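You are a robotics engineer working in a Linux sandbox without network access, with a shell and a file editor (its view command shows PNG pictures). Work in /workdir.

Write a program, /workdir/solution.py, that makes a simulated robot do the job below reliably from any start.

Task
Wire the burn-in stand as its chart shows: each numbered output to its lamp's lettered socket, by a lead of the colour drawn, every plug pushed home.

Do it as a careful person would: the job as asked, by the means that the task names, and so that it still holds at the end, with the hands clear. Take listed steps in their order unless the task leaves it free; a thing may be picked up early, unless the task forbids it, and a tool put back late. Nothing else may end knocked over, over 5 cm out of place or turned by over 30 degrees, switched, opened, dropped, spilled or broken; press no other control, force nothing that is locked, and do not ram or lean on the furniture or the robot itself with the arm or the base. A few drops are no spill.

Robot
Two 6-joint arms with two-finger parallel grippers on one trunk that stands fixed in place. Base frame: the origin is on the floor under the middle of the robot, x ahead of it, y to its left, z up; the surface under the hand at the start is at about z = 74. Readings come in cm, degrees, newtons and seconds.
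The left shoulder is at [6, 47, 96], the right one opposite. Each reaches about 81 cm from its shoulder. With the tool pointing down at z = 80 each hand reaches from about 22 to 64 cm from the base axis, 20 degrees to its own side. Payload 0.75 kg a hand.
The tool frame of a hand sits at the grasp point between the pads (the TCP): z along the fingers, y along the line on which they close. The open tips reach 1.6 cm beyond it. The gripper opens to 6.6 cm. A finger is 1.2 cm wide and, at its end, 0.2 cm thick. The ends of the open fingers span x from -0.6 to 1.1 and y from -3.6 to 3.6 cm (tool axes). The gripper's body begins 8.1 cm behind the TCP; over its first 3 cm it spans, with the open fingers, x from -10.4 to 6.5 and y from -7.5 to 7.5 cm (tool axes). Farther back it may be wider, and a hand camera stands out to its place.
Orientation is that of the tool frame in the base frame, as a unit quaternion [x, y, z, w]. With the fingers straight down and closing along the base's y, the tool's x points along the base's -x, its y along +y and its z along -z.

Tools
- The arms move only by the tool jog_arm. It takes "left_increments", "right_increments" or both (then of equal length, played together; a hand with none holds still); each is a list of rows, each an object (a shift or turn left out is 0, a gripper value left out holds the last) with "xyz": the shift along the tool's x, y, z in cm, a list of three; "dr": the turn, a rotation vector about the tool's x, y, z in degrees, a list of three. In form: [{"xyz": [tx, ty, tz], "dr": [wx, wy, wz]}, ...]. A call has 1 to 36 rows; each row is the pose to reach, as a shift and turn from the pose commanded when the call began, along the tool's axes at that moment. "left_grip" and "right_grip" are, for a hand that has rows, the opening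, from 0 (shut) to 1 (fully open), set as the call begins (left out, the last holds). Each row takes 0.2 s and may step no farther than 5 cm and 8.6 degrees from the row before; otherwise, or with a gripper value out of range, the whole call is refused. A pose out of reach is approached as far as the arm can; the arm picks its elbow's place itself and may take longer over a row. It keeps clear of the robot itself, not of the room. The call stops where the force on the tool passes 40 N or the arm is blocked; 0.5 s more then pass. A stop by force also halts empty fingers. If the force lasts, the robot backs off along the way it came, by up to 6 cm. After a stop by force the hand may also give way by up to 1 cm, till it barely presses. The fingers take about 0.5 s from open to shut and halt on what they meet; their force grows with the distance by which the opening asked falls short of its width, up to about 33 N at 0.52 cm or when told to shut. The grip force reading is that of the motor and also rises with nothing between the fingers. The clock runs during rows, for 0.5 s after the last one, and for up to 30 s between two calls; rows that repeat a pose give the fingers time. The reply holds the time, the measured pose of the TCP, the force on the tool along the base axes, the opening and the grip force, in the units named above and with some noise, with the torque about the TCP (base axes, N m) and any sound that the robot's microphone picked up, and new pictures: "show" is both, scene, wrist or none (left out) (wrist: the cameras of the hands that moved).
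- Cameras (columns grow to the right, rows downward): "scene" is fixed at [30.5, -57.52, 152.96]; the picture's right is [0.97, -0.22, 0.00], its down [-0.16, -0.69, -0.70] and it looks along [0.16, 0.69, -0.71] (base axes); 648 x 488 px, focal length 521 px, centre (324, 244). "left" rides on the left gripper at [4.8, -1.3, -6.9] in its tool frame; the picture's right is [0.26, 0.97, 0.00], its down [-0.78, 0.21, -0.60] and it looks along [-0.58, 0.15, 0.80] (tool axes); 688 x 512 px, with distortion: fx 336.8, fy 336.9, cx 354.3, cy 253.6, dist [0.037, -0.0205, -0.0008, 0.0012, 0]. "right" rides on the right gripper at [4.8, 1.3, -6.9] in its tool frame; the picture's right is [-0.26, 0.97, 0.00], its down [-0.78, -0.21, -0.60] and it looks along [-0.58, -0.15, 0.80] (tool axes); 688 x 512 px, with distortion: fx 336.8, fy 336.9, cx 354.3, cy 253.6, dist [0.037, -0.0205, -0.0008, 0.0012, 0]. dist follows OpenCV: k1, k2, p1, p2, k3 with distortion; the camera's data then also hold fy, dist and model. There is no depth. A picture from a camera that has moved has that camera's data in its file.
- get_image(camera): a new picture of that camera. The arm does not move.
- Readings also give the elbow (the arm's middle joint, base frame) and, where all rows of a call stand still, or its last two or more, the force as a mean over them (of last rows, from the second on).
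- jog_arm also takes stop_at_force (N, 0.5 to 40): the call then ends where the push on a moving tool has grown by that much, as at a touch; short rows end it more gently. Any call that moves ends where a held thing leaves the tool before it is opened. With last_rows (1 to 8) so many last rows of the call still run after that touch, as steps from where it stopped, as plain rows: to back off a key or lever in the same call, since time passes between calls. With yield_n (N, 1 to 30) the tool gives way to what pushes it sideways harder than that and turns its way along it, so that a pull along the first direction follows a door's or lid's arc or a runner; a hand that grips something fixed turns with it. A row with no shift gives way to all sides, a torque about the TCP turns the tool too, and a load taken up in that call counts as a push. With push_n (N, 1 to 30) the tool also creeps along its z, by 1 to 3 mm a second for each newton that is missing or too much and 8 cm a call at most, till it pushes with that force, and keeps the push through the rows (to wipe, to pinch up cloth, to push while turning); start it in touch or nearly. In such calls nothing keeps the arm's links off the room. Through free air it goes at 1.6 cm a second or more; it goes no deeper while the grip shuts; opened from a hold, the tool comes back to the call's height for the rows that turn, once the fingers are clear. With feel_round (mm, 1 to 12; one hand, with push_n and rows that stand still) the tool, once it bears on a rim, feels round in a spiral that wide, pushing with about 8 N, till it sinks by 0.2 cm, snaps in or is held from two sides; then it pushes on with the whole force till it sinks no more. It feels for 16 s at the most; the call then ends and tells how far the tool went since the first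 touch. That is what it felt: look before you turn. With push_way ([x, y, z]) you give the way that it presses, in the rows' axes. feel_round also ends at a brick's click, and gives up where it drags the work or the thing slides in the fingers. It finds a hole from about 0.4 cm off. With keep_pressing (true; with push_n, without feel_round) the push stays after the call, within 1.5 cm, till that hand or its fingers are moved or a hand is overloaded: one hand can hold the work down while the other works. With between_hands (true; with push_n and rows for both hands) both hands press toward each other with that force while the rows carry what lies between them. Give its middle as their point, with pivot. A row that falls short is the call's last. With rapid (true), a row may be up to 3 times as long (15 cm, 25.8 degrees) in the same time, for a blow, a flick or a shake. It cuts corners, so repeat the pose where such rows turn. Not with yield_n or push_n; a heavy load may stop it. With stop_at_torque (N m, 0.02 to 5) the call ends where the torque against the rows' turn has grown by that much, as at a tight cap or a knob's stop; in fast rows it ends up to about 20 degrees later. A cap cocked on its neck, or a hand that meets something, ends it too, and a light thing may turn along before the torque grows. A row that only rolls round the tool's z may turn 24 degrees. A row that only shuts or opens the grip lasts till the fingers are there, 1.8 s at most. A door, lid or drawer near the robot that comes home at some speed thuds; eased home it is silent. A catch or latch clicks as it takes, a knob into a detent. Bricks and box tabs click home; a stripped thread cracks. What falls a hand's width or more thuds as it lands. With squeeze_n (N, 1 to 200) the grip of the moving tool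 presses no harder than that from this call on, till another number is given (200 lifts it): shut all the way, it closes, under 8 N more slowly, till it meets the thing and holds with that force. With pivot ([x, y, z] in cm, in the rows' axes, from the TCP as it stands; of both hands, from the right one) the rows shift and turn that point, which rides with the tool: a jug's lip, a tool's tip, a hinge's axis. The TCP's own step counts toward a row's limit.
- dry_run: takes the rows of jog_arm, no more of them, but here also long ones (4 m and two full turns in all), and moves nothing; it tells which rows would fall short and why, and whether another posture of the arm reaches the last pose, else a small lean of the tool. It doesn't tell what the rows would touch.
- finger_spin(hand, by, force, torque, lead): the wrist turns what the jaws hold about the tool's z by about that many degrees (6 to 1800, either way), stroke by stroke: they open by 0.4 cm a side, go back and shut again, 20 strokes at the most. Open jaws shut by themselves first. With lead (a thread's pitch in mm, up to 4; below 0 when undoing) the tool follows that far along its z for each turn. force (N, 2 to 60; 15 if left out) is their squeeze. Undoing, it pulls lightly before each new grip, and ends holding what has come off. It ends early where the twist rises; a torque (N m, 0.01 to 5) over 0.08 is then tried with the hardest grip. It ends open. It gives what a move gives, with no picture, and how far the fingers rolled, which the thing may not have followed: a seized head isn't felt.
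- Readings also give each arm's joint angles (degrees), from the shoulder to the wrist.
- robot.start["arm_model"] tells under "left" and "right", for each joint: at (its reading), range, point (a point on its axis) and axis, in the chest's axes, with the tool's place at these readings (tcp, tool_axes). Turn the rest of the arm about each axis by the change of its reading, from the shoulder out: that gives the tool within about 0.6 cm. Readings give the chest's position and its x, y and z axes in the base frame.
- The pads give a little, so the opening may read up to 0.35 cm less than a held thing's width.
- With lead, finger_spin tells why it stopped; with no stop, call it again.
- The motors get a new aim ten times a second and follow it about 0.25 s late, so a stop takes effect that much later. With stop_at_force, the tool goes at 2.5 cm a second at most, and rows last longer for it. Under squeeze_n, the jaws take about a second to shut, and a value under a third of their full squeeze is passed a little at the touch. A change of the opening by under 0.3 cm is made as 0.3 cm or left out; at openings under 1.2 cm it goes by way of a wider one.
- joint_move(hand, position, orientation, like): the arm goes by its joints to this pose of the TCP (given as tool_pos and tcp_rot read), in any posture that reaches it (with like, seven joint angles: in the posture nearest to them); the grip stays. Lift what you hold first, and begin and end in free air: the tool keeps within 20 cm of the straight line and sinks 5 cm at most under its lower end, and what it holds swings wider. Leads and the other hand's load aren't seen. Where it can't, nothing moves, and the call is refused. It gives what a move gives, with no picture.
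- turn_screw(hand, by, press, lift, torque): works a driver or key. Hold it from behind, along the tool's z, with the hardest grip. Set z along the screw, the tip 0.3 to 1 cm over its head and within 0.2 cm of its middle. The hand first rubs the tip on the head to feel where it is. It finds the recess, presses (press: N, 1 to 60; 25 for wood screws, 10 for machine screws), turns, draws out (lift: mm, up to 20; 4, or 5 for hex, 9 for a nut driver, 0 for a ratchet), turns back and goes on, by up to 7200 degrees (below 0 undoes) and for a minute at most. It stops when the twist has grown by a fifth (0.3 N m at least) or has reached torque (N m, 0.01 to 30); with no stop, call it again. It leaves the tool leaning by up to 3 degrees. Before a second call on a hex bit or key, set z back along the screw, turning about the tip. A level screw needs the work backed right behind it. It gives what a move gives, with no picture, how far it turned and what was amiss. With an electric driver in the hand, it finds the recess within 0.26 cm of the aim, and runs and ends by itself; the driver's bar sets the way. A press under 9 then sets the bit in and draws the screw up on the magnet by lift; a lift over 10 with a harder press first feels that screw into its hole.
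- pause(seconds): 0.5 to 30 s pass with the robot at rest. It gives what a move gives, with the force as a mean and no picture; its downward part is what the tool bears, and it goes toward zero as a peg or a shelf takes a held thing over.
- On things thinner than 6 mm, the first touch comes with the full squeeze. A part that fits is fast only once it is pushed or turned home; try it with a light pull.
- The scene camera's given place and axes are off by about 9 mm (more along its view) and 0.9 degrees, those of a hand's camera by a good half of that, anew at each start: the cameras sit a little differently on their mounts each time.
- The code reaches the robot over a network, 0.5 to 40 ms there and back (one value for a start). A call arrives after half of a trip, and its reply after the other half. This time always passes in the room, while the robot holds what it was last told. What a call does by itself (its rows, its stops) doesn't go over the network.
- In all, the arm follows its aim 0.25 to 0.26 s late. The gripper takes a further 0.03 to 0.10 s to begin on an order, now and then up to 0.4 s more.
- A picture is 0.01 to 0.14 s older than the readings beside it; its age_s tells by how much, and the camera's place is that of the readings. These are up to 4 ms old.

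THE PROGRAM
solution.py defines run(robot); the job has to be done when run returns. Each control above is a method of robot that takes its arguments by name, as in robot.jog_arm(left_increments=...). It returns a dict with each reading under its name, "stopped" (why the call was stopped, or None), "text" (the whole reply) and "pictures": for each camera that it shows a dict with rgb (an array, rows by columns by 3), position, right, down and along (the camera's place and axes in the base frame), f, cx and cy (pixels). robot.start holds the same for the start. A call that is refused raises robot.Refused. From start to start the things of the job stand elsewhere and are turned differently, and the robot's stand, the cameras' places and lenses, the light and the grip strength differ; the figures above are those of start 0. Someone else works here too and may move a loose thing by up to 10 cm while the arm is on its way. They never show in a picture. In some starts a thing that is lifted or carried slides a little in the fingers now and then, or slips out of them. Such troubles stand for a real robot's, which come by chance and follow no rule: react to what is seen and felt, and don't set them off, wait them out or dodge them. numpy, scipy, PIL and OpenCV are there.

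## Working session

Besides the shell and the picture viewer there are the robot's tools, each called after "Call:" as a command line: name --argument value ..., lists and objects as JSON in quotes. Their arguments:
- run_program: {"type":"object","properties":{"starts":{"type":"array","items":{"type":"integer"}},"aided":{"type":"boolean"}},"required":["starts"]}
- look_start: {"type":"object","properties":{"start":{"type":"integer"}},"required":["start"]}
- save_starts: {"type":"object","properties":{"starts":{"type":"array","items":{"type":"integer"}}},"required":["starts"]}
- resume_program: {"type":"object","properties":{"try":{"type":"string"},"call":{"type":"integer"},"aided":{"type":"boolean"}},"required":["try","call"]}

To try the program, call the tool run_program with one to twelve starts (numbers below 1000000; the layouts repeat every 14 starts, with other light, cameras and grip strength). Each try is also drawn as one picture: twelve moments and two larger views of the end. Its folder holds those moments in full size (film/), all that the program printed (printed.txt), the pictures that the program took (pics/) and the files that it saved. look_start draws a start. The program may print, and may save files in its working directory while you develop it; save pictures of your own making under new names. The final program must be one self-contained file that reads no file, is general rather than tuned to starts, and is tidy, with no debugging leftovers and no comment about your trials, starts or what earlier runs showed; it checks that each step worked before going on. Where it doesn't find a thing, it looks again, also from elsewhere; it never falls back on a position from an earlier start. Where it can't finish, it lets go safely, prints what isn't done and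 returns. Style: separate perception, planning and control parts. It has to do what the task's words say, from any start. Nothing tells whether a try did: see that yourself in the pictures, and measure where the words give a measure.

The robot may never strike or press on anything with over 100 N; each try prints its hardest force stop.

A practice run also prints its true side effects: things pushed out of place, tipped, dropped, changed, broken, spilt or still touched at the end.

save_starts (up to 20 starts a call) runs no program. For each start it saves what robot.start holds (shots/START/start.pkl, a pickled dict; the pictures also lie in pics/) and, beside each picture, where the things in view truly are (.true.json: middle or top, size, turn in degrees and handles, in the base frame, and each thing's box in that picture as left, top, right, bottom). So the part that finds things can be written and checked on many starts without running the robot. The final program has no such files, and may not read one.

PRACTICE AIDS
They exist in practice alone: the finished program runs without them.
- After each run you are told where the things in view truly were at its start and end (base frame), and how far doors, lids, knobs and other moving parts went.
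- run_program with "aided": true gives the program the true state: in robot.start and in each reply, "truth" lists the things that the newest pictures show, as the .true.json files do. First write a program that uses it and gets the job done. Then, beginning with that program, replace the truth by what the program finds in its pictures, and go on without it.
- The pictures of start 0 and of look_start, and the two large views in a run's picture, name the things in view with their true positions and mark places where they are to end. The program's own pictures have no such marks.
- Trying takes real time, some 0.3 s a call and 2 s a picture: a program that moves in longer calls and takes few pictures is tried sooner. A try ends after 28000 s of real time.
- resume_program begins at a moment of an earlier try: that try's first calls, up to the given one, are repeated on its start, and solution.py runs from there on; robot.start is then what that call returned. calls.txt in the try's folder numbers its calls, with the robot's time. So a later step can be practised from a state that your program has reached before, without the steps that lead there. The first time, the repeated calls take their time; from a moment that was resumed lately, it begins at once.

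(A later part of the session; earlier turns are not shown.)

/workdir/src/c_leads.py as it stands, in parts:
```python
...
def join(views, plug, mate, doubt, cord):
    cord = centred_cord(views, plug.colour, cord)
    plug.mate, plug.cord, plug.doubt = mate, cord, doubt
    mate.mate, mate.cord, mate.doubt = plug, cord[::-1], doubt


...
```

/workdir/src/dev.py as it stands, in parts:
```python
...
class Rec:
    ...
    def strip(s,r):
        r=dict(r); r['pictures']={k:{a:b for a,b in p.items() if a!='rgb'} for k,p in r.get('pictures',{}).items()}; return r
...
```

View /workdir/tmp/m.png

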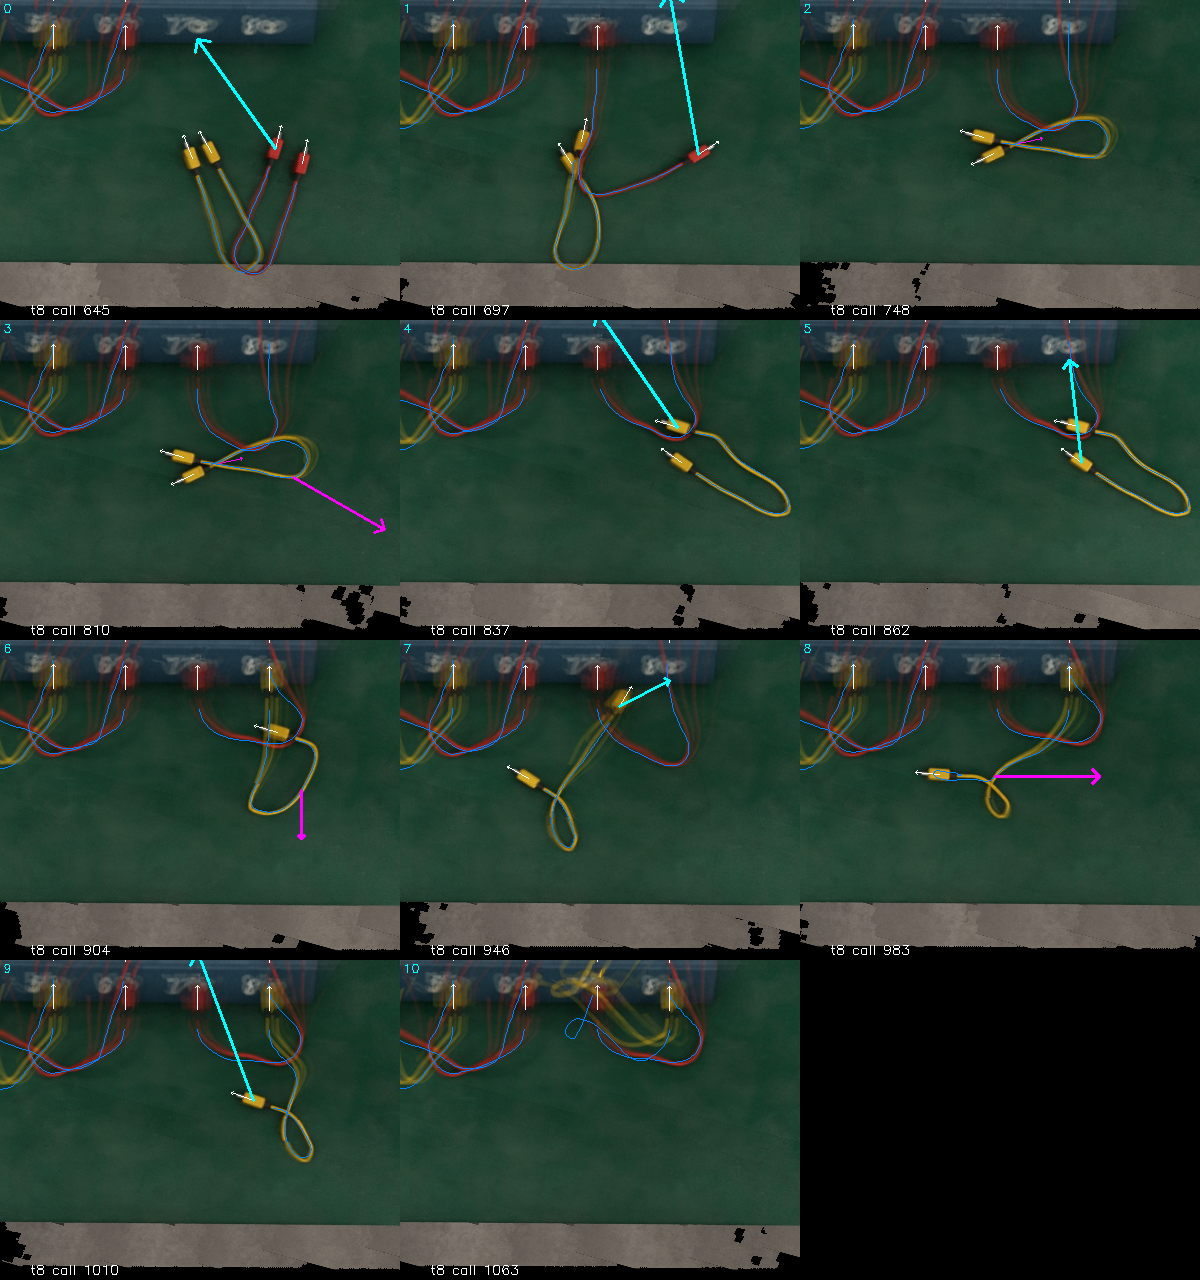

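```bash
cd /workdir && cat > ctx.py <<'EOF'
import sys,re
def ctx(run,call,n=99):
    L=[re.sub(r'\s+',' ',l.replace('array','').replace('np.float64','')).strip() for l in open(f'/workdir/runs/{run}/notes.txt').read().split('\n')]
    i=[k for k,l in enumerate(L) if l.startswith('MOVE') and l.endswith(f'call {call}')][0]
    out=[]
    for l in L[i+1:]:
        if l.startswith('survey'): break
        if l.startswith('down') and not l.startswith('down 0 ') and len(sys.argv)<5: continue
        out.append(l[:150])
    print('==',run,call); print('\n'.join(out[-n:]))
if __name__=='__main__':
    for c in sys.argv[2].split(','): ctx(sys.argv[1],int(c),int(sys.argv[3]) if len(sys.argv)>3 else 99)
EOF
python3 ctx.py 012_start2 125,155,182; python3 ctx.py 012_start12 427,458; python3 ctx.py 012_start13 858;  python3 ctx.py 012_start8 904 9 x; grep -h -B1 "failed: the plug has slid" runs/012_start*/notes.txt | grep held | sed 's/  */ /g' | cut -c1-150
```

```text
== 012_start2 125
approach 1 [-0.12 0.2 0.19 -9.38 18.86 0.63] 0.93 3.7 z 1.09
approach 2 [ -0.03 0.1 0.06 -12.45 21.5 0.5 ] 0.93 7.4 z 0.95
down 0 [-0.02 0. -0.05 0.14 0.14 -0.44] [-1.8 0.2 1. ]
shut 1.19
held [-0.23 -0.08 -0.03 -1.77 3.37 0.71] 0.86 2.4 1.19 tips [-0.08 -0.38 0.87 0.07] gap 0.43
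held [-0.6 -0.06 0.35 -0.03 3.83 2.53] 0.79 2.4 1.19 tips [ 0.58 -0.7 1.49 -0.19] gap -0.18
failed: the plug can't be pushed home as it is held
SETBACK the plug can't be pushed home as it is held 140
== 012_start2 155
approach 1 [ -0.09 0.08 0.19 -13.53 17.57 -0.99] 0.92 3.6 z 1.03
approach 2 [ -0.01 0.04 0.11 -17.85 21.94 -0.83] 0.93 7.1 z 0.95
down 0 [-0.04 0.19 -0.12 0.25 0.06 0.28] [-2.6 0.7 1.3]
shut 1.67
SETBACK the fingers did not close on the plug alone 167
== 012_start2 182
approach 1 [ -0.09 0.11 0.18 -11.81 20.91 0.33] 0.91 3.5 z 1.06
approach 2 [ 0.03 -0. 0.03 -16.52 25.52 0.26] 0.93 6.8 z 0.91
down 0 [-0.04 -0.02 0.01 -0.09 0.08 -0.16] [-1.9 1.6 1.5]
shut 1.67
SETBACK the fingers did not close on the plug alone 194
== 012_start12 427
approach 1 [-0.25 -0.41 -0.62 17.58 -5. 3.11] 0.67 2.5 z 0.22
approach 2 [-0.23 -0.22 -0.68 23.59 -7.78 1.96] 0.64 4.8 z 0.15
down 0 [-0.02 -0.07 0.04 0.04 -0.21 0.18] [-2.5 -2.8 0.7]
shut 1.2
held [ -0.17 -0.09 0.4 2.03 -13.59 -0.51] 0.92 3.0 1.18 tips [-0.46 -0.44 0.56 -0.18] gap 0.07
held [-0.01 0.03 0.07 1.44 -0.42 -0.52] 0.92 3.0 1.18 tips [-0.45 -0.51 0.57 -0.25] gap 0.02
failed: the plug can't be pushed home as it is held
SETBACK the plug can't be pushed home as it is held 443
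== 012_start12 458
approach 1 [ -0. 0. -0.21 -10.07 15.1 -1.9 ] 0.88 3.2 z 0.86
approach 2 [ 0.17 -0.08 -0.33 -24.38 24.68 -1.83] 0.92 6.3 z 0.74
down 0 [ 0.18 -0.02 0.13 -0.01 -0.41 0.09] [-1.2 2. 1.6]
shut 1.66
SETBACK the fingers did not close on the plug alone 469
== 012_start13 858
approach 1 [-0.14 -0.15 -0.44 5.27 -1.85 0.9 ] 0.79 3.2 z 0.31
approach 2 [-0.2 -0.29 -0.71 8.86 -5.85 1.04] 0.67 6.3 z 0.03
down 0 [-0.02 0.06 -0.05 0.2 -0.01 0.12] [-1.8 -3.3 1. ]
shut 1.19
held [-0.42 -0.1 0.41 1.05 -7.51 -1.34] 0.94 3.1 1.19 tips [ 0.02 -0.24 1. 0.13] gap 0.03
held [-0.04 0.01 0.1 0.88 -0.57 -0.94] 0.94 3.1 1.19 tips [ 0.06 -0.34 1.04 0.02] gap -0.05
failed: the plug can't be pushed home as it is held
SETBACK the plug can't be pushed home as it is held 874
== 012_start8 904
down 0.9 [ 0.03 -0.04 -0.94 0.14 -0.07 -0.42] [ 0.9 -0.5 1.3]
down 0.5 [ 0.06 0.05 -0.49 -0.09 -0.06 -0.2 ] [-0.1 -0.5 1.3]
down 0.2 [-0.22 0.04 -0.25 0.08 0.32 0.02] [-1.5 0.3 0.4]
down 0 [-0.06 0. -0.02 0.02 0.16 0.02] [ 1. -0.1 1.5]
cord 0.23 28.6
HEARD 916 pop, thud
 held [ -0.6 0.07 0.72 0.78 -18.22 -0.99] 0.82 2.1 1.18 tips [ 0.74 -1.64 1.74 -1.35] gap -1.2
 held [ 0.05 0.03 -0.08 -1.04 -0.13 -0.23] 0.93 2.6 1.19 tips [-0.22 0.33 0.7 0.82] gap 0.6
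 held [-2.78 -0.21 1.49 -0.4 10.02 6.66] 0.77 2.0 1.19 tips [ 2.33 -1.27 3.15 -0.62] gap -1.71
 held [-1.94 -0.07 0.78 -0.14 1.75 5.65] 0.61 2.1 1.2 tips [ 1.26 -0.83 2.14 -0.26] gap -0.81
 held [-2.74 -0.14 1.45 1.29 8.47 8.08] 0.63 1.9 1.19 tips [ 2.08 -0.95 2.92 -0.32] gap -1.56
 held [-2.69 -0.16 1.45 -0.59 10.87 4.15] 0.79 2.0 1.19 tips [ 2.24 -1.18 3.05 -0.52] gap -1.63
 held [ 0.61 0.06 -0.61 -0.14 -12.36 -0.16] 0.95 2.7 1.2 tips [-0.79 0.31 0.22 0.6 ] gap 0.64
 held [ 0.06 -0.02 -0.05 0.58 0.2 -0.31] 0.92 2.7 1.21 tips [-0.57 0.34 0.38 0.78] gap 0.89
 held [-0.37 -0.03 0.04 0.28 3.25 1.28] 0.83 0.9 1.19 tips [ 0.89 -0.14 1.42 0.77] gap -0.12
 held [-0.39 -0.03 0.01 0.37 3.56 1.51] 0.78 0.7 1.2 tips [ 0.73 -0.14 1.23 0.78] gap 0.07
 held [ 0.7 -0.1 -0.6 -0.18 -6.41 -0.43] 0.93 2.6 1.18 tips [-0.93 0.38 0.04 0.77] gap 1.09
```

```bash
cd /workdir && wc -l src/*.py && cat src/a_geom.py src/c_leads.py
```

```text
  226 src/a_geom.py
  301 src/b_calib.py
  378 src/c_leads.py
  398 src/d_plan.py
   27 src/dev.py
  195 src/e_arm.py
  359 src/f_job.py
 1884 total
"""Wires the burn-in stand as its chart shows.

Units are cm, degrees and newtons; poses are 4 x 4 matrices in the base frame.
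The file has five parts: geometry, perception, planning, control and the job.
"""
import itertools
from collections import Counter
from contextlib import suppress
from functools import cached_property

import cv2
import numpy as np
from scipy import ndimage
from scipy.optimize import least_squares, linear_sum_assignment
from scipy.spatial.transform import Rotation

SIDES = {"left": 1, "right": -1}

# The stand, in its own frame: x into the sockets, y to the left, z up, origin amid the outputs.
COLUMNS = 8
COLUMN_PITCH = 9.0
ROW_STEP = np.array([6.0, 0.0, 5.8])
OUTPUT_HEIGHT = 3.0
SOCKET_BORE = 0.7
STAND_HALF_WIDTH = 38.5
FACE_ABOVE_SOCKET = 3.2
# Steps of the stand's side profile: from this x on, it is this high.
STAND_PROFILE = ((0.0, 2.8), (6.0, 9.0), (9.8, 17.0), (20.0, 45.0))

# The chart: a point amid its lower part, its backward tilt, and where its lines start, bend and end.
CHART_ORIGIN = np.array([21.3, 0.0, 22.0])
CHART_TILT = 20.0
CHART_PITCH = 6.72
CHART_HEIGHTS = (2.4, 3.5, 10.7, 11.9)

# A plug, in its own frame: origin amid the square body, x toward the pin, z up.
COLOURS = ("red", "yellow")
BODY_HALF = np.array([1.3, 0.65, 0.65])
BODY_BEVEL = 0.2
PIN_TIP = 2.3
BOOT_END = -2.3
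CORD_LENGTH = 29.6
CORD_RADIUS = 0.22

# Corners of a finger's end in the tool frame, y counted from the inner face.
FINGER_CORNERS = np.array([[0.92, -0.03, 1.6], [-0.13, -0.03, 1.6]])
FINGER_EDGE = np.array([[-0.13, 0, 1.6], [-3.3, 0, -5]])
FULL_OPENING = 6.6
GRIPPED_WIDTH = 1.19
# Outermost points of the rest of the hand, mirrored in y: finger roots, camera, rail and bracket.
HAND_POINTS = np.array([(x, side * y, z) for side in (-1, 1) for x, y, z in (
    (-3.3, 3, -5), (3, 3, -5), (5.7, 2.4, -7), (6.6, 2.4, -8.1), (-4, 7.5, -8.1), (3, 7.5, -8.1), (-11, 3, -9.5), (-12, 3, -11.8))])


# ---------------------------------------------------------------- geometry

def unit(v):
    v = np.asarray(v, float)
    return v / np.linalg.norm(v, axis=-1, keepdims=True)


def turn(rotvec):
    """Rotation matrix of a rotation vector in degrees."""
    return cv2.Rodrigues(np.radians(np.asarray(rotvec, float)))[0]


def rotvec(matrix):
    return Rotation.from_matrix(matrix[:3, :3]).as_rotvec(degrees=True)


def pose(rotation=np.eye(3), position=(0, 0, 0)):
    frame = np.eye(4)
    frame[:3, :3], frame[:3, 3] = rotation, position
    return frame


def inverse(frame):
    return pose(frame[:3, :3].T, -frame[:3, :3].T @ frame[:3, 3])


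def apply(frame, points):
    return np.asarray(points, float) @ frame[:3, :3].T + frame[:3, 3]


def shifted(frame, shift):
    return pose(frame[:3, :3], frame[:3, 3] + shift)


def lifted(tool, height):
    """A tool's pose, raised in the plane between its fingers."""
    return shifted(tool, height * (np.array([0, 0, 1]) - tool[2, 1] * tool[:3, 1]))


def difference(target, frame):
    """Shift and turn (base axes) that take frame to target."""
    return np.r_[target[:3, 3] - frame[:3, 3], rotvec(target[:3, :3] @ frame[:3, :3].T)]


def moved(frame, step):
    return pose(turn(step[3:]) @ frame[:3, :3], frame[:3, 3] + step[:3])


def orthonormal(matrix):
    u, _, vt = np.linalg.svd(matrix)
    return u @ vt


def wrap(angle):
    return (angle + 180.0) % 360.0 - 180.0


def heading_of(direction):
    return np.degrees(np.arctan2(direction[1], direction[0]))


def hand_rotation(heading, lean):
    """Fingers down, then leaned forward by lean and turned to the heading."""
    return turn([0, 0, heading]) @ turn([0, -lean, 0]) @ np.diag([-1.0, 1.0, -1.0])


def plug_rotation(heading, pitch=0.0):
    return turn([0, 0, heading]) @ turn([0, -pitch, 0])


def socket_point(row, column):
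    """Mouth of a socket in the stand's frame; row 0 holds the outputs, row 1 the lamps' sockets."""
    return row * ROW_STEP + np.array([0.0, ((COLUMNS - 1) / 2 - column) * COLUMN_PITCH, 0.0])


def table_height(stand):
    return stand[2, 3] - OUTPUT_HEIGHT


class Chain:
    """Forward and inverse kinematics of one arm."""

    def __init__(self, model, chest):
        self.used = [j for j, axis in enumerate(model["axis"]) if np.any(axis)]
        self.at = np.array(model["at"], float)[self.used]
        self.limits = np.array(model["range"], float)[self.used]
        self.axes = unit(np.array(model["axis"])[self.used]) @ chest[:3, :3].T
        self.points = apply(chest, np.array(model["point"])[self.used])
        self.tool = chest @ pose(orthonormal(np.array(model["tool_axes"]).T), model["tcp"])

    def forward(self, angles):
        """The tool's pose, and each joint's axis and a point on it."""
        rotation, shift = np.eye(3), np.zeros(3)
        axes, points = np.empty((6, 3)), np.empty((6, 3))
        for j in range(6):
            axes[j], points[j] = rotation @ self.axes[j], rotation @ self.points[j] + shift
            rotation = rotation @ turn(self.axes[j] * (angles[j] - self.at[j]))
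            shift = points[j] - rotation @ self.points[j]
        return pose(rotation, shift) @ self.tool, axes, points

    def jacobian(self, angles):
        tool, axes, points = self.forward(angles)
        return tool, np.vstack([np.radians(np.cross(axes, tool[:3, 3] - points)).T, axes.T])

    def solve(self, target, seed):
        """Joint angles near seed that reach the target, or None."""
        angles = np.array(seed, float)
        for _ in range(25):
            tool, jacobian = self.jacobian(angles)
            error = difference(target, tool)
            if np.abs(error).max() < 2e-3:
                return angles
            step = np.linalg.solve(jacobian.T @ jacobian + 1e-6 * np.eye(6), jacobian.T @ error)
            angles += step * min(1.0, 20.0 / np.abs(step).max())
        return None

    def posture(self, target):
        """The posture that reaches the target with the elbow up and the wrist bent forward, or None."""
        wrist = apply(target @ inverse(self.tool), self.points[4])
        if np.linalg.norm(wrist - self.points[1]) > np.linalg.norm(np.diff(self.points[[1, 2, 4]], axis=0), axis=1).sum():
            return None
        for bend in (60, -40):
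            angles = self.solve(target, [heading_of(wrist - self.points[0]) * self.axes[0, 2], 20, 80, 0, bend, 0])
            if angles is not None and wrap(angles[4]) < 0:
                angles = self.solve(target, angles * [1, 1, 1, 1, -1, 1] + [0, 0, 0, 180, 0, 180])
            if angles is not None and self.margin(wrap(angles)) > 7:
                return wrap(angles)
        return None

    def margin(self, angles):
        """Degrees left to the nearest joint limit."""
        return min((angles - self.limits[:, 0]).min(), (self.limits[:, 1] - angles).min())


class Camera:
    """One picture with its lens and its pose (x right, y down, z along)."""

    def __init__(self, picture):
        self.rgb = np.asarray(picture["rgb"])
        self.matrix = np.array([[picture["f"], 0, picture["cx"]],
                                [0, picture.get("fy", picture["f"]), picture["cy"]], [0, 0, 1.0]])
        self.distortion = np.array(picture.get("dist", np.zeros(5)), float)
        axes = np.column_stack([picture["right"], picture["down"], picture["along"]])
        self.read_pose = pose(orthonormal(axes), picture["position"])
        self.pose = self.read_pose

    def pixels(self, local):
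        """Pixels of points in the camera's frame; points out of the lens's field give NaN."""
        depth = np.where(local[..., 2] > 0.5, local[..., 2], np.nan)
        x, y = local[..., 0] / depth, local[..., 1] / depth
        k1, k2, p1, p2, k3 = self.distortion
        r2 = x * x + y * y
        gain = np.where(r2 < 2.4, 1 + r2 * (k1 + r2 * (k2 + r2 * k3)), np.nan)
        u = x * gain + 2 * p1 * x * y + p2 * (r2 + 2 * x * x)
        v = y * gain + p1 * (r2 + 2 * y * y) + 2 * p2 * x * y
        return np.stack([u * self.matrix[0, 0] + self.matrix[0, 2],
                         v * self.matrix[1, 1] + self.matrix[1, 2]], -1)

    def project(self, points):
        return self.pixels(apply(inverse(self.pose), points))

    def local_rays(self, pixels):
        flat = cv2.undistortPoints(np.array(pixels, float).reshape(-1, 1, 2), self.matrix, self.distortion)
        return np.column_stack([flat[:, 0], np.ones(len(flat))])

    def rays(self, pixels):
        return self.local_rays(pixels) @ self.pose[:3, :3].T

    def sample(self, image, points, outside=0):
        """Values of an image of this camera at a grid of points in space."""
        at = np.nan_to_num(self.project(points), nan=-9.0).astype(np.float32)
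        return cv2.remap(image, at[..., 0], at[..., 1], cv2.INTER_LINEAR, borderValue=outside)


# ---------------------------------------------------------------- perception: plugs and cords

# A cord that is traced at a lower cost than this is beyond doubt.
SURE = 12.0


def ramp(value, low, high):
    return np.clip((value - low) / (high - low), 0, 1).astype(np.float32)


def colour_maps(rgb):
    """Four maps from 0 to 1: red, yellow, black, and clear (not hidden by a gripper)."""
    red, green, blue = np.moveaxis(cv2.GaussianBlur(rgb.astype(np.float32), (0, 0), 0.6), 2, 0)
    total = red + green + blue + 10
    redness, yellowness = (red - green) / total, (green - blue) / total
    warm = ramp(redness + yellowness, 0.16, 0.34)
    yellow = ramp(yellowness - 0.45 * redness, 0.03, 0.09)
    black = ramp(cv2.GaussianBlur(redness, (0, 0), 1.0), -0.10, -0.05) * (1 - warm) * ramp(total, 260, 190)
    hidden = cv2.morphologyEx((black > 0.5).astype(np.uint8), cv2.MORPH_OPEN, np.ones((9, 9), np.uint8))
    clear = np.maximum(1 - cv2.dilate(hidden, np.ones((3, 3), np.uint8)), warm > 0.9)
    return np.dstack([warm * (1 - yellow), warm * yellow, black, clear]).astype(np.float32)


def evidence(views, points):
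    """How well the pictures bear out red, yellow and black at points in space, and how many pictures see each."""
    flat = np.reshape(points, (-1, 3))
    grid = np.resize(flat, (-(-len(flat) // 1000), 1000, 3))
    hits, seen = np.zeros((2, len(flat), 3))
    for view in views:
        values = view.sample(view.maps, grid).reshape(-1, 4)[:len(flat)]
        hits += values[:, :3]
        seen[:, :2] += values[:, 3:] * (1 - 0.7 * values[:, 1::-1])
        seen[:, 2] += np.maximum(values[:, 2], values[:, 3])
    share = np.clip((hits + 0.05) / (seen + 0.15), 0, 1)
    return share.reshape(np.shape(points)), seen[:, :2].max(1).reshape(np.shape(points)[:-1])


class Plug:
    """A plug as it was seen. A seated one has a socket and a line of the chart; the cord runs from it to its mate."""

    def __init__(self, colour, frame, quality=1.0, socket=None, line=None):
        self.colour, self.frame, self.quality, self.socket, self.line = colour, frame, quality, socket, line
        self.mate, self.cord, self.doubt = None, None, np.inf
        self.covered, self.trapped, self.proud = 0, False, False

    @property
    def centre(self):
        return self.frame[:3, 3]

    @property
    def heading(self):
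        return heading_of(self.frame[:3, 0])

    @property
    def tail(self):
        return apply(self.frame, [BOOT_END, 0, 0])


def cone(near, far):
    """Rim points of a cone along a plug's axis, between two pairs of x and radius."""
    angles = np.radians(np.arange(0, 360, 30))
    return np.array([(x, radius * np.cos(a), radius * np.sin(a)) for x, radius in (near, far) for a in angles])


BODY_CORE = np.array(list(itertools.product((-1, 1), repeat=3))) * (BODY_HALF - BODY_BEVEL)
BOOT = cone((-BODY_HALF[0], 0.45), (BOOT_END, 0.31))
CORD_START = cone((BOOT_END, 0.33), (BOOT_END - 1.5, 0.6))


def outline_distance(view, frame, shape, pixels):
    """Signed distance of pixels from the outline of a convex shape, in cm at the shape."""
    outline = view.project(apply(frame, shape))
    if np.isnan(outline).any():
        return np.full(len(pixels), 9.0)
    outline = outline[cv2.convexHull(outline.astype(np.float32), returnPoints=False).ravel()]
    edges = np.roll(outline, -1, 0) - outline
    ways = unit(edges)
    normals = ways[:, ::-1] * [1, -1]
    beyond = pixels @ normals.T - (outline * normals).sum(1)
    along = pixels @ ways.T - (outline * ways).sum(1)
    past = along - np.clip(along, 0, (edges * ways).sum(1))
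    distance = np.where(beyond.max(1) > 0, np.sqrt((beyond ** 2 + past ** 2).min(1)), beyond.max(1))
    return distance * apply(inverse(view.pose), frame[:3, 3])[2] / view.matrix[0, 0]


def body_distance(view, frame, pixels):
    """Signed distance of pixels from the part of a plug's body that its boot leaves in sight."""
    distance = outline_distance(view, frame, BODY_CORE, pixels) - BODY_BEVEL
    if apply(inverse(frame), view.pose[:3, 3])[0] < -BODY_HALF[0]:
        distance = np.maximum(distance, -outline_distance(view, frame, BOOT, pixels))
    return distance


def body_samples(view, colour, frame, band):
    """Pixels on and around a plug's body, with their colour values and weights."""
    centre, depth = view.project(frame[:3, 3]), apply(inverse(view.pose), frame[:3, 3])[2]
    if np.isnan(centre).any() or depth < 4:
        return None
    scale = view.matrix[0, 0] / depth
    reach, stride = int((2.0 + band) * scale), max(1, int(0.07 * scale))
    pixels = np.mgrid[-reach:reach + 1:stride, -reach:reach + 1:stride].reshape(2, -1).T + centre.astype(int)
    pixels = pixels[((pixels >= 0) & (pixels < view.rgb.shape[1::-1])).all(1)]
    pixels = pixels[outline_distance(view, frame, BODY_CORE, pixels) < band]
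    values = view.maps[pixels[:, 1], pixels[:, 0]]
    weights = values[:, 3] * (1 - 0.8 * values[:, 2])
    if weights.sum() < 30:
        return None
    weights[outline_distance(view, frame, BOOT, pixels) < 0.15] = 1
    weights *= (1 - values[:, 1 - colour]) * (outline_distance(view, frame, CORD_START, pixels) > 0)
    return view, pixels.astype(float), values[:, colour], weights * stride / scale


def fit_body(views, colour, frame, spread, bands=(0.8, 0.3)):
    """Fits a plug's body to its outlines. spread: how far it may shift and turn, along and about its own axes.

    Returns the pose, how well the outlines match (0 to 1) and the area that was compared.
    """
    spread, step = np.asarray(spread, float), np.zeros(6)
    match = area = 0.0

    def placed(values):
        return frame @ pose(turn(values[3:] * spread[3:]), values[:3] * spread[:3])

    for band in bands:
        samples = [s for s in (body_samples(view, colour, placed(step), band) for view in views) if s is not None]
        if not samples:
            return frame, 0.0, 0.0
        seen, weights = (np.concatenate([s[n] for s in samples]) for n in (2, 3))

        def drawn(values):
            distance = np.concatenate([body_distance(s[0], placed(values), s[1]) for s in samples])
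            return 0.5 - 0.5 * np.tanh(distance / (0.2 * band))

        def residuals(values):
            return np.r_[(drawn(values) - seen) * weights / 0.04, values]

        step = least_squares(residuals, step, xtol=1e-3, ftol=1e-3, max_nfev=15).x
        model = drawn(step)
        area = model @ weights ** 2
        match = np.minimum(model, seen) @ weights ** 2 / max(np.maximum(model, seen) @ weights ** 2, 1e-6)
    return placed(step), match, area


def plug_likeness(views, colour, frames):
    """How much the pictures look like a plug at each pose: a body with a gap and then a cord behind it."""
    body = [(x, y, 0) for x in (-1, -0.5, 0, 0.5, 1) for y in (-0.4, 0, 0.4)]
    flanks = [(x, y, 0) for x in (-0.8, 0, 0.8) for y in (-1.15, 1.15)]
    ends = [(x, y, 0) for x in (-1.9, 1.9) for y in (-0.45, 0, 0.45)]
    cord = [(x, y, z) for x in (-2.7, -3.2) for y in (-0.25, 0, 0.25) for z in (-0.2, 0.2)]
    points = np.einsum("nij,mj->nmi", frames[:, :3, :3], body + flanks + ends + cord) + frames[:, None, :3, 3]
    share = evidence(views, points)[0][..., colour]
    body, flanks, ends, cord = np.split(share, np.cumsum([len(body), len(flanks), len(ends)]), axis=1)
    return body.mean(1) - 0.3 * flanks.mean(1) - 0.4 * ends.mean(1) - 0.3 * (1 - cord.reshape(-1, 2, 6).max(2).mean(1))


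def find_plugs(views, low, high, known):
    """The plugs in a box of space whose floor is the table, besides the known ones."""
    levels = low[2] + np.array([0.7, 1.4, 2.2, 3.0, 3.8, 4.7, 5.6, 6.5, 7.6, 8.8])
    grid = np.stack(np.meshgrid(np.arange(low[0], high[0], 0.33), np.arange(low[1], high[1], 0.33), levels, indexing="ij"), -1)
    share, seen = evidence(views, grid)
    handicap = 0.01 * (grid[..., 2] - low[2]) + 0.3 * (seen < 1.5) * (grid[..., 2] > low[2] + 2)
    tries = np.array([pose(plug_rotation(heading), [x, y, 0]) for heading in range(0, 360, 15)
                      for x in (-0.7, -0.35, 0, 0.35, 0.7) for y in (-0.7, -0.35, 0, 0.35, 0.7)])
    found = []
    for colour in range(len(COLOURS)):
        solid = ndimage.uniform_filter(share[..., colour], (3, 3, 1)) + 0.3 * ndimage.uniform_filter(share[..., colour], (7, 7, 1))
        solid -= handicap
        peaks = (solid > 0.88) & (solid == ndimage.maximum_filter(solid, (5, 5, 3)))
        for spot in grid[peaks][np.argsort(-solid[peaks])][:60]:
            if any(np.linalg.norm(spot - plug.centre) < 1.2 and plug.quality > 0.7 for plug in found + known):
                continue
            frames = pose(position=spot) @ tries
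            likeness = plug_likeness(views, colour, frames)
            if likeness.max() < 0.55:
                continue
            aloft = spot[2] > low[2] + 1.6
            frame, match, area = fit_body(views, colour, frames[likeness.argmax()], [0.6, 0.6, 0.4, 5, 30 if aloft else 8, 15])
            quality = min(match, plug_likeness(views, colour, frame[None])[0])
            if quality > 0.55 and area > 1.5:
                found.append(Plug(colour, frame, quality))
    plugs = list(known)
    for plug in sorted(found, key=lambda p: -p.quality):
        apart = all(np.linalg.norm(plug.centre - other.centre) > 1.2 for other in plugs)
        if apart and own_sightings(views, plug, plugs) >= (2 if plug.centre[2] > low[2] + 2 else 1):
            plugs.append(plug)
    return plugs[len(known):]


def own_sightings(views, plug, others):
    """In how many pictures a plug shows where none of the others does."""
    count = 0
    for view in views:
        pixel = view.project(plug.centre[None])
        if view.sample(view.maps, plug.centre[None, None])[0, 0, plug.colour] > 0.5:
            count += all(outline_distance(view, other.frame, BODY_CORE, pixel)[0] > 0 for other in others)
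    return count


def trace_cord(views, plug, ends, table):
    """Follows a plug's cord by a beam search. Gives the cost and the way to each of the ends, and lastly to wherever it leads."""
    stride, beam = 0.75, 250
    turns = np.radians([(a, b) for a in (-58, -38, -24, -11, 0, 11, 24, 38, 58) for b in (-28, -12, 0, 12, 28)]
                       + [(a, b) for a in (-30, 0, 30) for b in (-52, 52)])
    bend_cost = (turns ** 2).sum(1) * 1.5
    paths = np.array([[apply(plug.frame, [BOOT_END, y, z])] for y in (-0.2, 0, 0.2) for z in (-0.3, 0, 0.3)])
    ways, costs = np.tile(-plug.frame[:3, 0], (len(paths), 1)), np.zeros(len(paths))
    best = [(np.inf, None)] * (len(ends) + 1)
    for count in range(1, int((CORD_LENGTH + 3) / stride)):
        across = unit(np.cross([0.01, 0, 1], ways))
        new_ways = unit(ways[:, None] + np.tan(turns[:, :1]) * across[:, None] + np.tan(turns[:, 1:]) * np.cross(ways, across)[:, None])
        spots = paths[:, None, -1] + stride * new_ways
        height = spots[..., 2] - table
        new_costs = (costs[:, None] + bend_cost - np.log(0.1 + 0.9 * evidence(views, spots)[0][..., plug.colour])
                     + 0.01 * height + 5 * (height < -0.1)).ravel()
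        spots, new_ways = spots.reshape(-1, 3), new_ways.reshape(-1, 3)
        order = np.argsort(new_costs)[:beam * 12]
        cells = np.round(np.column_stack([spots[order] / [0.35, 0.35, 0.5], new_ways[order] * 2.5])).astype(np.int64)
        kept = order[np.sort(np.unique(cells @ 1021 ** np.arange(6), return_index=True)[1])[:beam]]
        paths = np.concatenate([paths[kept // len(turns)], spots[kept, None]], 1)
        ways, costs = new_ways[kept], new_costs[kept]
        if count * stride < CORD_LENGTH:
            best[-1] = costs[0], paths[0]
        for n, end in enumerate(ends):
            gap = end.tail - paths[:, -1]
            along = gap @ end.frame[:3, 0]
            aside = np.linalg.norm(gap - along[:, None] * end.frame[:3, 0], axis=1)
            total = (costs + (aside / 0.45) ** 2 + 4 * (1 - ways @ end.frame[:3, 0]) + 99 * ((along < 0) | (along > 2 * stride))
                     + ((count * stride + along - CORD_LENGTH) / 0.8) ** 2)
            if total.min() < best[n][0]:
                best[n] = total.min(), np.vstack([paths[total.argmin()], end.tail])
    return best


def pairings(items):
    """All ways to pair up some of the items."""
    if len(items) < 2:
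        yield []
        return
    yield from pairings(items[1:])
    for n in range(1, len(items)):
        for rest in pairings(items[1:n] + items[n + 1:]):
            yield [(items[0], items[n])] + rest


def pair_plugs(views, plugs, table, counts):
    """Gives each plug the mate and the cord that best explain the pictures. counts: the plugs there are of each colour."""
    for colour, count in enumerate(counts):
        group = [plug for plug in plugs if plug.colour == colour][:count + 2]
        links = {pair: (np.inf, None) for pair in itertools.permutations(group, 2)}
        for plug in group:
            ends = [end for end in group if end is not plug]
            if all(links[end, plug][0] > 10 for end in ends):
                links.update(zip([(plug, end) for end in ends], trace_cord(views, plug, ends, table)))
        worth = 150 if len(group) == count else 40
        gains = {(a, b): worth + 15 * (a.line is not None and a.line == b.line) - min(links[a, b][0], links[b, a][0]) for a, b in links}
        for a, b in max(pairings(group), key=lambda pairs: sum(sorted(gains[pair] for pair in pairs)[-count // 2:])):
            if links[b, a][0] < links[a, b][0]:
                a, b = b, a
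            join(views, a, b, *links[a, b])


def join(views, plug, mate, doubt, cord):
    cord = centred_cord(views, plug.colour, cord)
    plug.mate, plug.cord, plug.doubt = mate, cord, doubt
    mate.mate, mate.cord, mate.doubt = plug, cord[::-1], doubt


def hidden_mates(views, plugs, table, counts):
    """Where plugs are missing, presumes one at the far end of each cord that has no mate."""
    mates = []
    for colour, count in enumerate(counts):
        group = [plug for plug in plugs if plug.colour == colour]
        for plug in [plug for plug in group if plug.mate is None and len(group) < count]:
            doubt, cord = trace_cord(views, plug, [], table)[-1]
            rotation = plug_rotation(heading_of(cord[-1] - cord[-3]))
            mates.append(Plug(colour, pose(rotation, cord[-1] - BOOT_END * rotation[:, 0]), quality=0.0))
            join(views, plug, mates[-1], doubt + 2 * SURE, cord)
    return mates


def centred_cord(views, colour, cord):
    """A traced cord, with each point moved to the middle of what the pictures show there."""
    ways = unit(np.gradient(cord, axis=0))
    across = unit(np.cross([0.01, 0, 1], ways))
    steps = np.mgrid[-0.4:0.41:0.1, -0.7:0.71:0.1].reshape(2, -1).T
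    offsets = steps[:, :1] * across[:, None] + steps[:, 1:] * np.cross(ways, across)[:, None]
    weights = evidence(views, cord[:, None] + offsets)[0][..., colour] ** 8 + 1e-9
    centres = cord + (weights[..., None] * offsets).sum(1) / weights.sum(1, keepdims=True)
    return ndimage.gaussian_filter1d(centres, 0.8, axis=0, mode="nearest")


def lead_line(plug):
    """Points along a whole lead, from this plug's pin to its mate's."""
    return np.vstack([apply(plug.frame, [[PIN_TIP, 0, 0], [0, 0, 0]]), plug.cord, apply(plug.mate.frame, [[0, 0, 0], [PIN_TIP, 0, 0]])])


def times_covered(views, plug, other):
    """At how many places the other plug's lead lies over this plug's half of its own."""
    first, second = lead_line(plug)[:len(plug.cord) // 2 + 3], lead_line(other)
    a, b = np.diff(first, axis=0)[:, None], np.diff(second, axis=0)[None]
    gap = second[None, :-1] - first[:-1, None]

    def cross(u, v):
        return u[..., 0] * v[..., 1] - u[..., 1] * v[..., 0]

    shares = np.array([cross(gap, b), cross(gap, a)]) / (cross(a, b) + 1e-9)
    count = 0
    for i, j in np.argwhere(((shares >= 0) & (shares < 1)).all(0)):
        rise = second[max(j - 3, 0):j + 5, 2].mean() - first[max(i - 3, 0):i + 5, 2].mean()
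        if plug.colour != other.colour and abs(rise) < 1.2:
            spot = first[i] + shares[0, i, j] * a[i, 0] + [0, 0, rise / 2]
            share = evidence(views, spot + np.outer([-0.2, 0, 0.2], [0, 0, 1]))[0].mean(0)
            rise = share[other.colour] - share[plug.colour]
        count += rise > 0.1
    return count


def mark_covered(views, plugs):
    """Notes for each loose plug how many loose leads lie over it, and whether it lies within the loop of a wired one that does."""
    leads = [plug for n, plug in enumerate(plugs) if plug.mate in plugs[n:]]
    for plug in plugs:
        for lead in leads if plug.socket is None and plug.mate is not None else ():
            if lead not in (plug, plug.mate) and times_covered(views, plug, lead):
                if lead.socket is None or lead.mate.socket is None:
                    plug.covered += 1
                elif cv2.pointPolygonTest(lead_line(lead)[:, :2].astype(np.float32), plug.centre[:2].tolist(), False) > 0:
                    plug.trapped = True


def standing_out(views, colour, home):
    """How far a plug seems to stand out from this pose in its socket: 0 if it is hidden, inf if it isn't there."""
    frame, match, area = fit_body(views, colour, home, [0.5, 0.15, 0.15, 20, 3, 3])
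    if area < 2:
        return 0.0
    return -(inverse(home) @ frame)[0, 3] if match > 0.5 else np.inf


def is_miswired(plug, plugs):
    """Whether the cord of a seated plug surely leads elsewhere than the chart allows."""
    partner = next((other for other in plugs if other.line == plug.line and other is not plug), None)
    return plug.doubt < SURE - 3 and plug.mate is not partner and (partner is not None or plug.mate.socket is not None)


def read_chart(views, stand):
    """The chart's lines as (output, lamp, colour), or None if they can't all be made out."""
    heights = np.linspace(CHART_HEIGHTS[0], CHART_HEIGHTS[-1], 30)
    places = ((COLUMNS - 1) / 2 - np.arange(COLUMNS)) * CHART_PITCH
    lines = np.zeros((COLUMNS, COLUMNS, len(heights), 3))
    share = np.interp(heights, CHART_HEIGHTS, (0, 0, 1, 1))
    lines[..., 1], lines[..., 2] = places[:, None, None] * (1 - share) + places[None, :, None] * share, heights
    best = None
    for shift in itertools.product((-1, -0.5, 0, 0.5, 1), (-0.6, -0.3, 0, 0.3, 0.6), (-0.6, 0, 0.6)):
        chart = stand @ pose(turn([0, CHART_TILT, 0]), CHART_ORIGIN + shift)
        share, seen = evidence(views, apply(chart, lines))
        scores = (share[..., :2] * np.minimum(seen, 1)[..., None]).mean(2)
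        outputs, lamps = linear_sum_assignment(-scores.max(2))
        drawn = scores[outputs, lamps]
        if best is None or drawn.max(1).sum() > best[0].max(1).sum():
            best = drawn, outputs, lamps
    drawn, outputs, lamps = best
    if drawn.max(1).min() < 0.6:
        return None
    return [(int(output), int(lamp), int(colour)) for output, lamp, colour in zip(outputs, lamps, drawn.argmax(1))]


def socket_shift(view, stand, socket):
    """How far, along the stand's face, a picture shows a socket from where it is expected; None if it isn't seen."""
    dots = view.dots
    if len(dots) == 0:
        return None
    mouth, rays = apply(stand, socket_point(*socket)), view.rays(dots[:, :2])
    depths = (mouth - view.pose[:3, 3]) @ stand[:3, 0] / (rays @ stand[:3, 0])
    shifts = view.pose[:3, 3] + depths[:, None] * rays - mouth
    bores = 2 * dots[:, 2] * depths / view.matrix[0, 0]
    misses = np.linalg.norm(shifts, axis=1) + 9 * (np.abs(bores / SOCKET_BORE - 1) > 0.3)
    return shifts[misses.argmin()] if misses.min() < 0.7 else None
```

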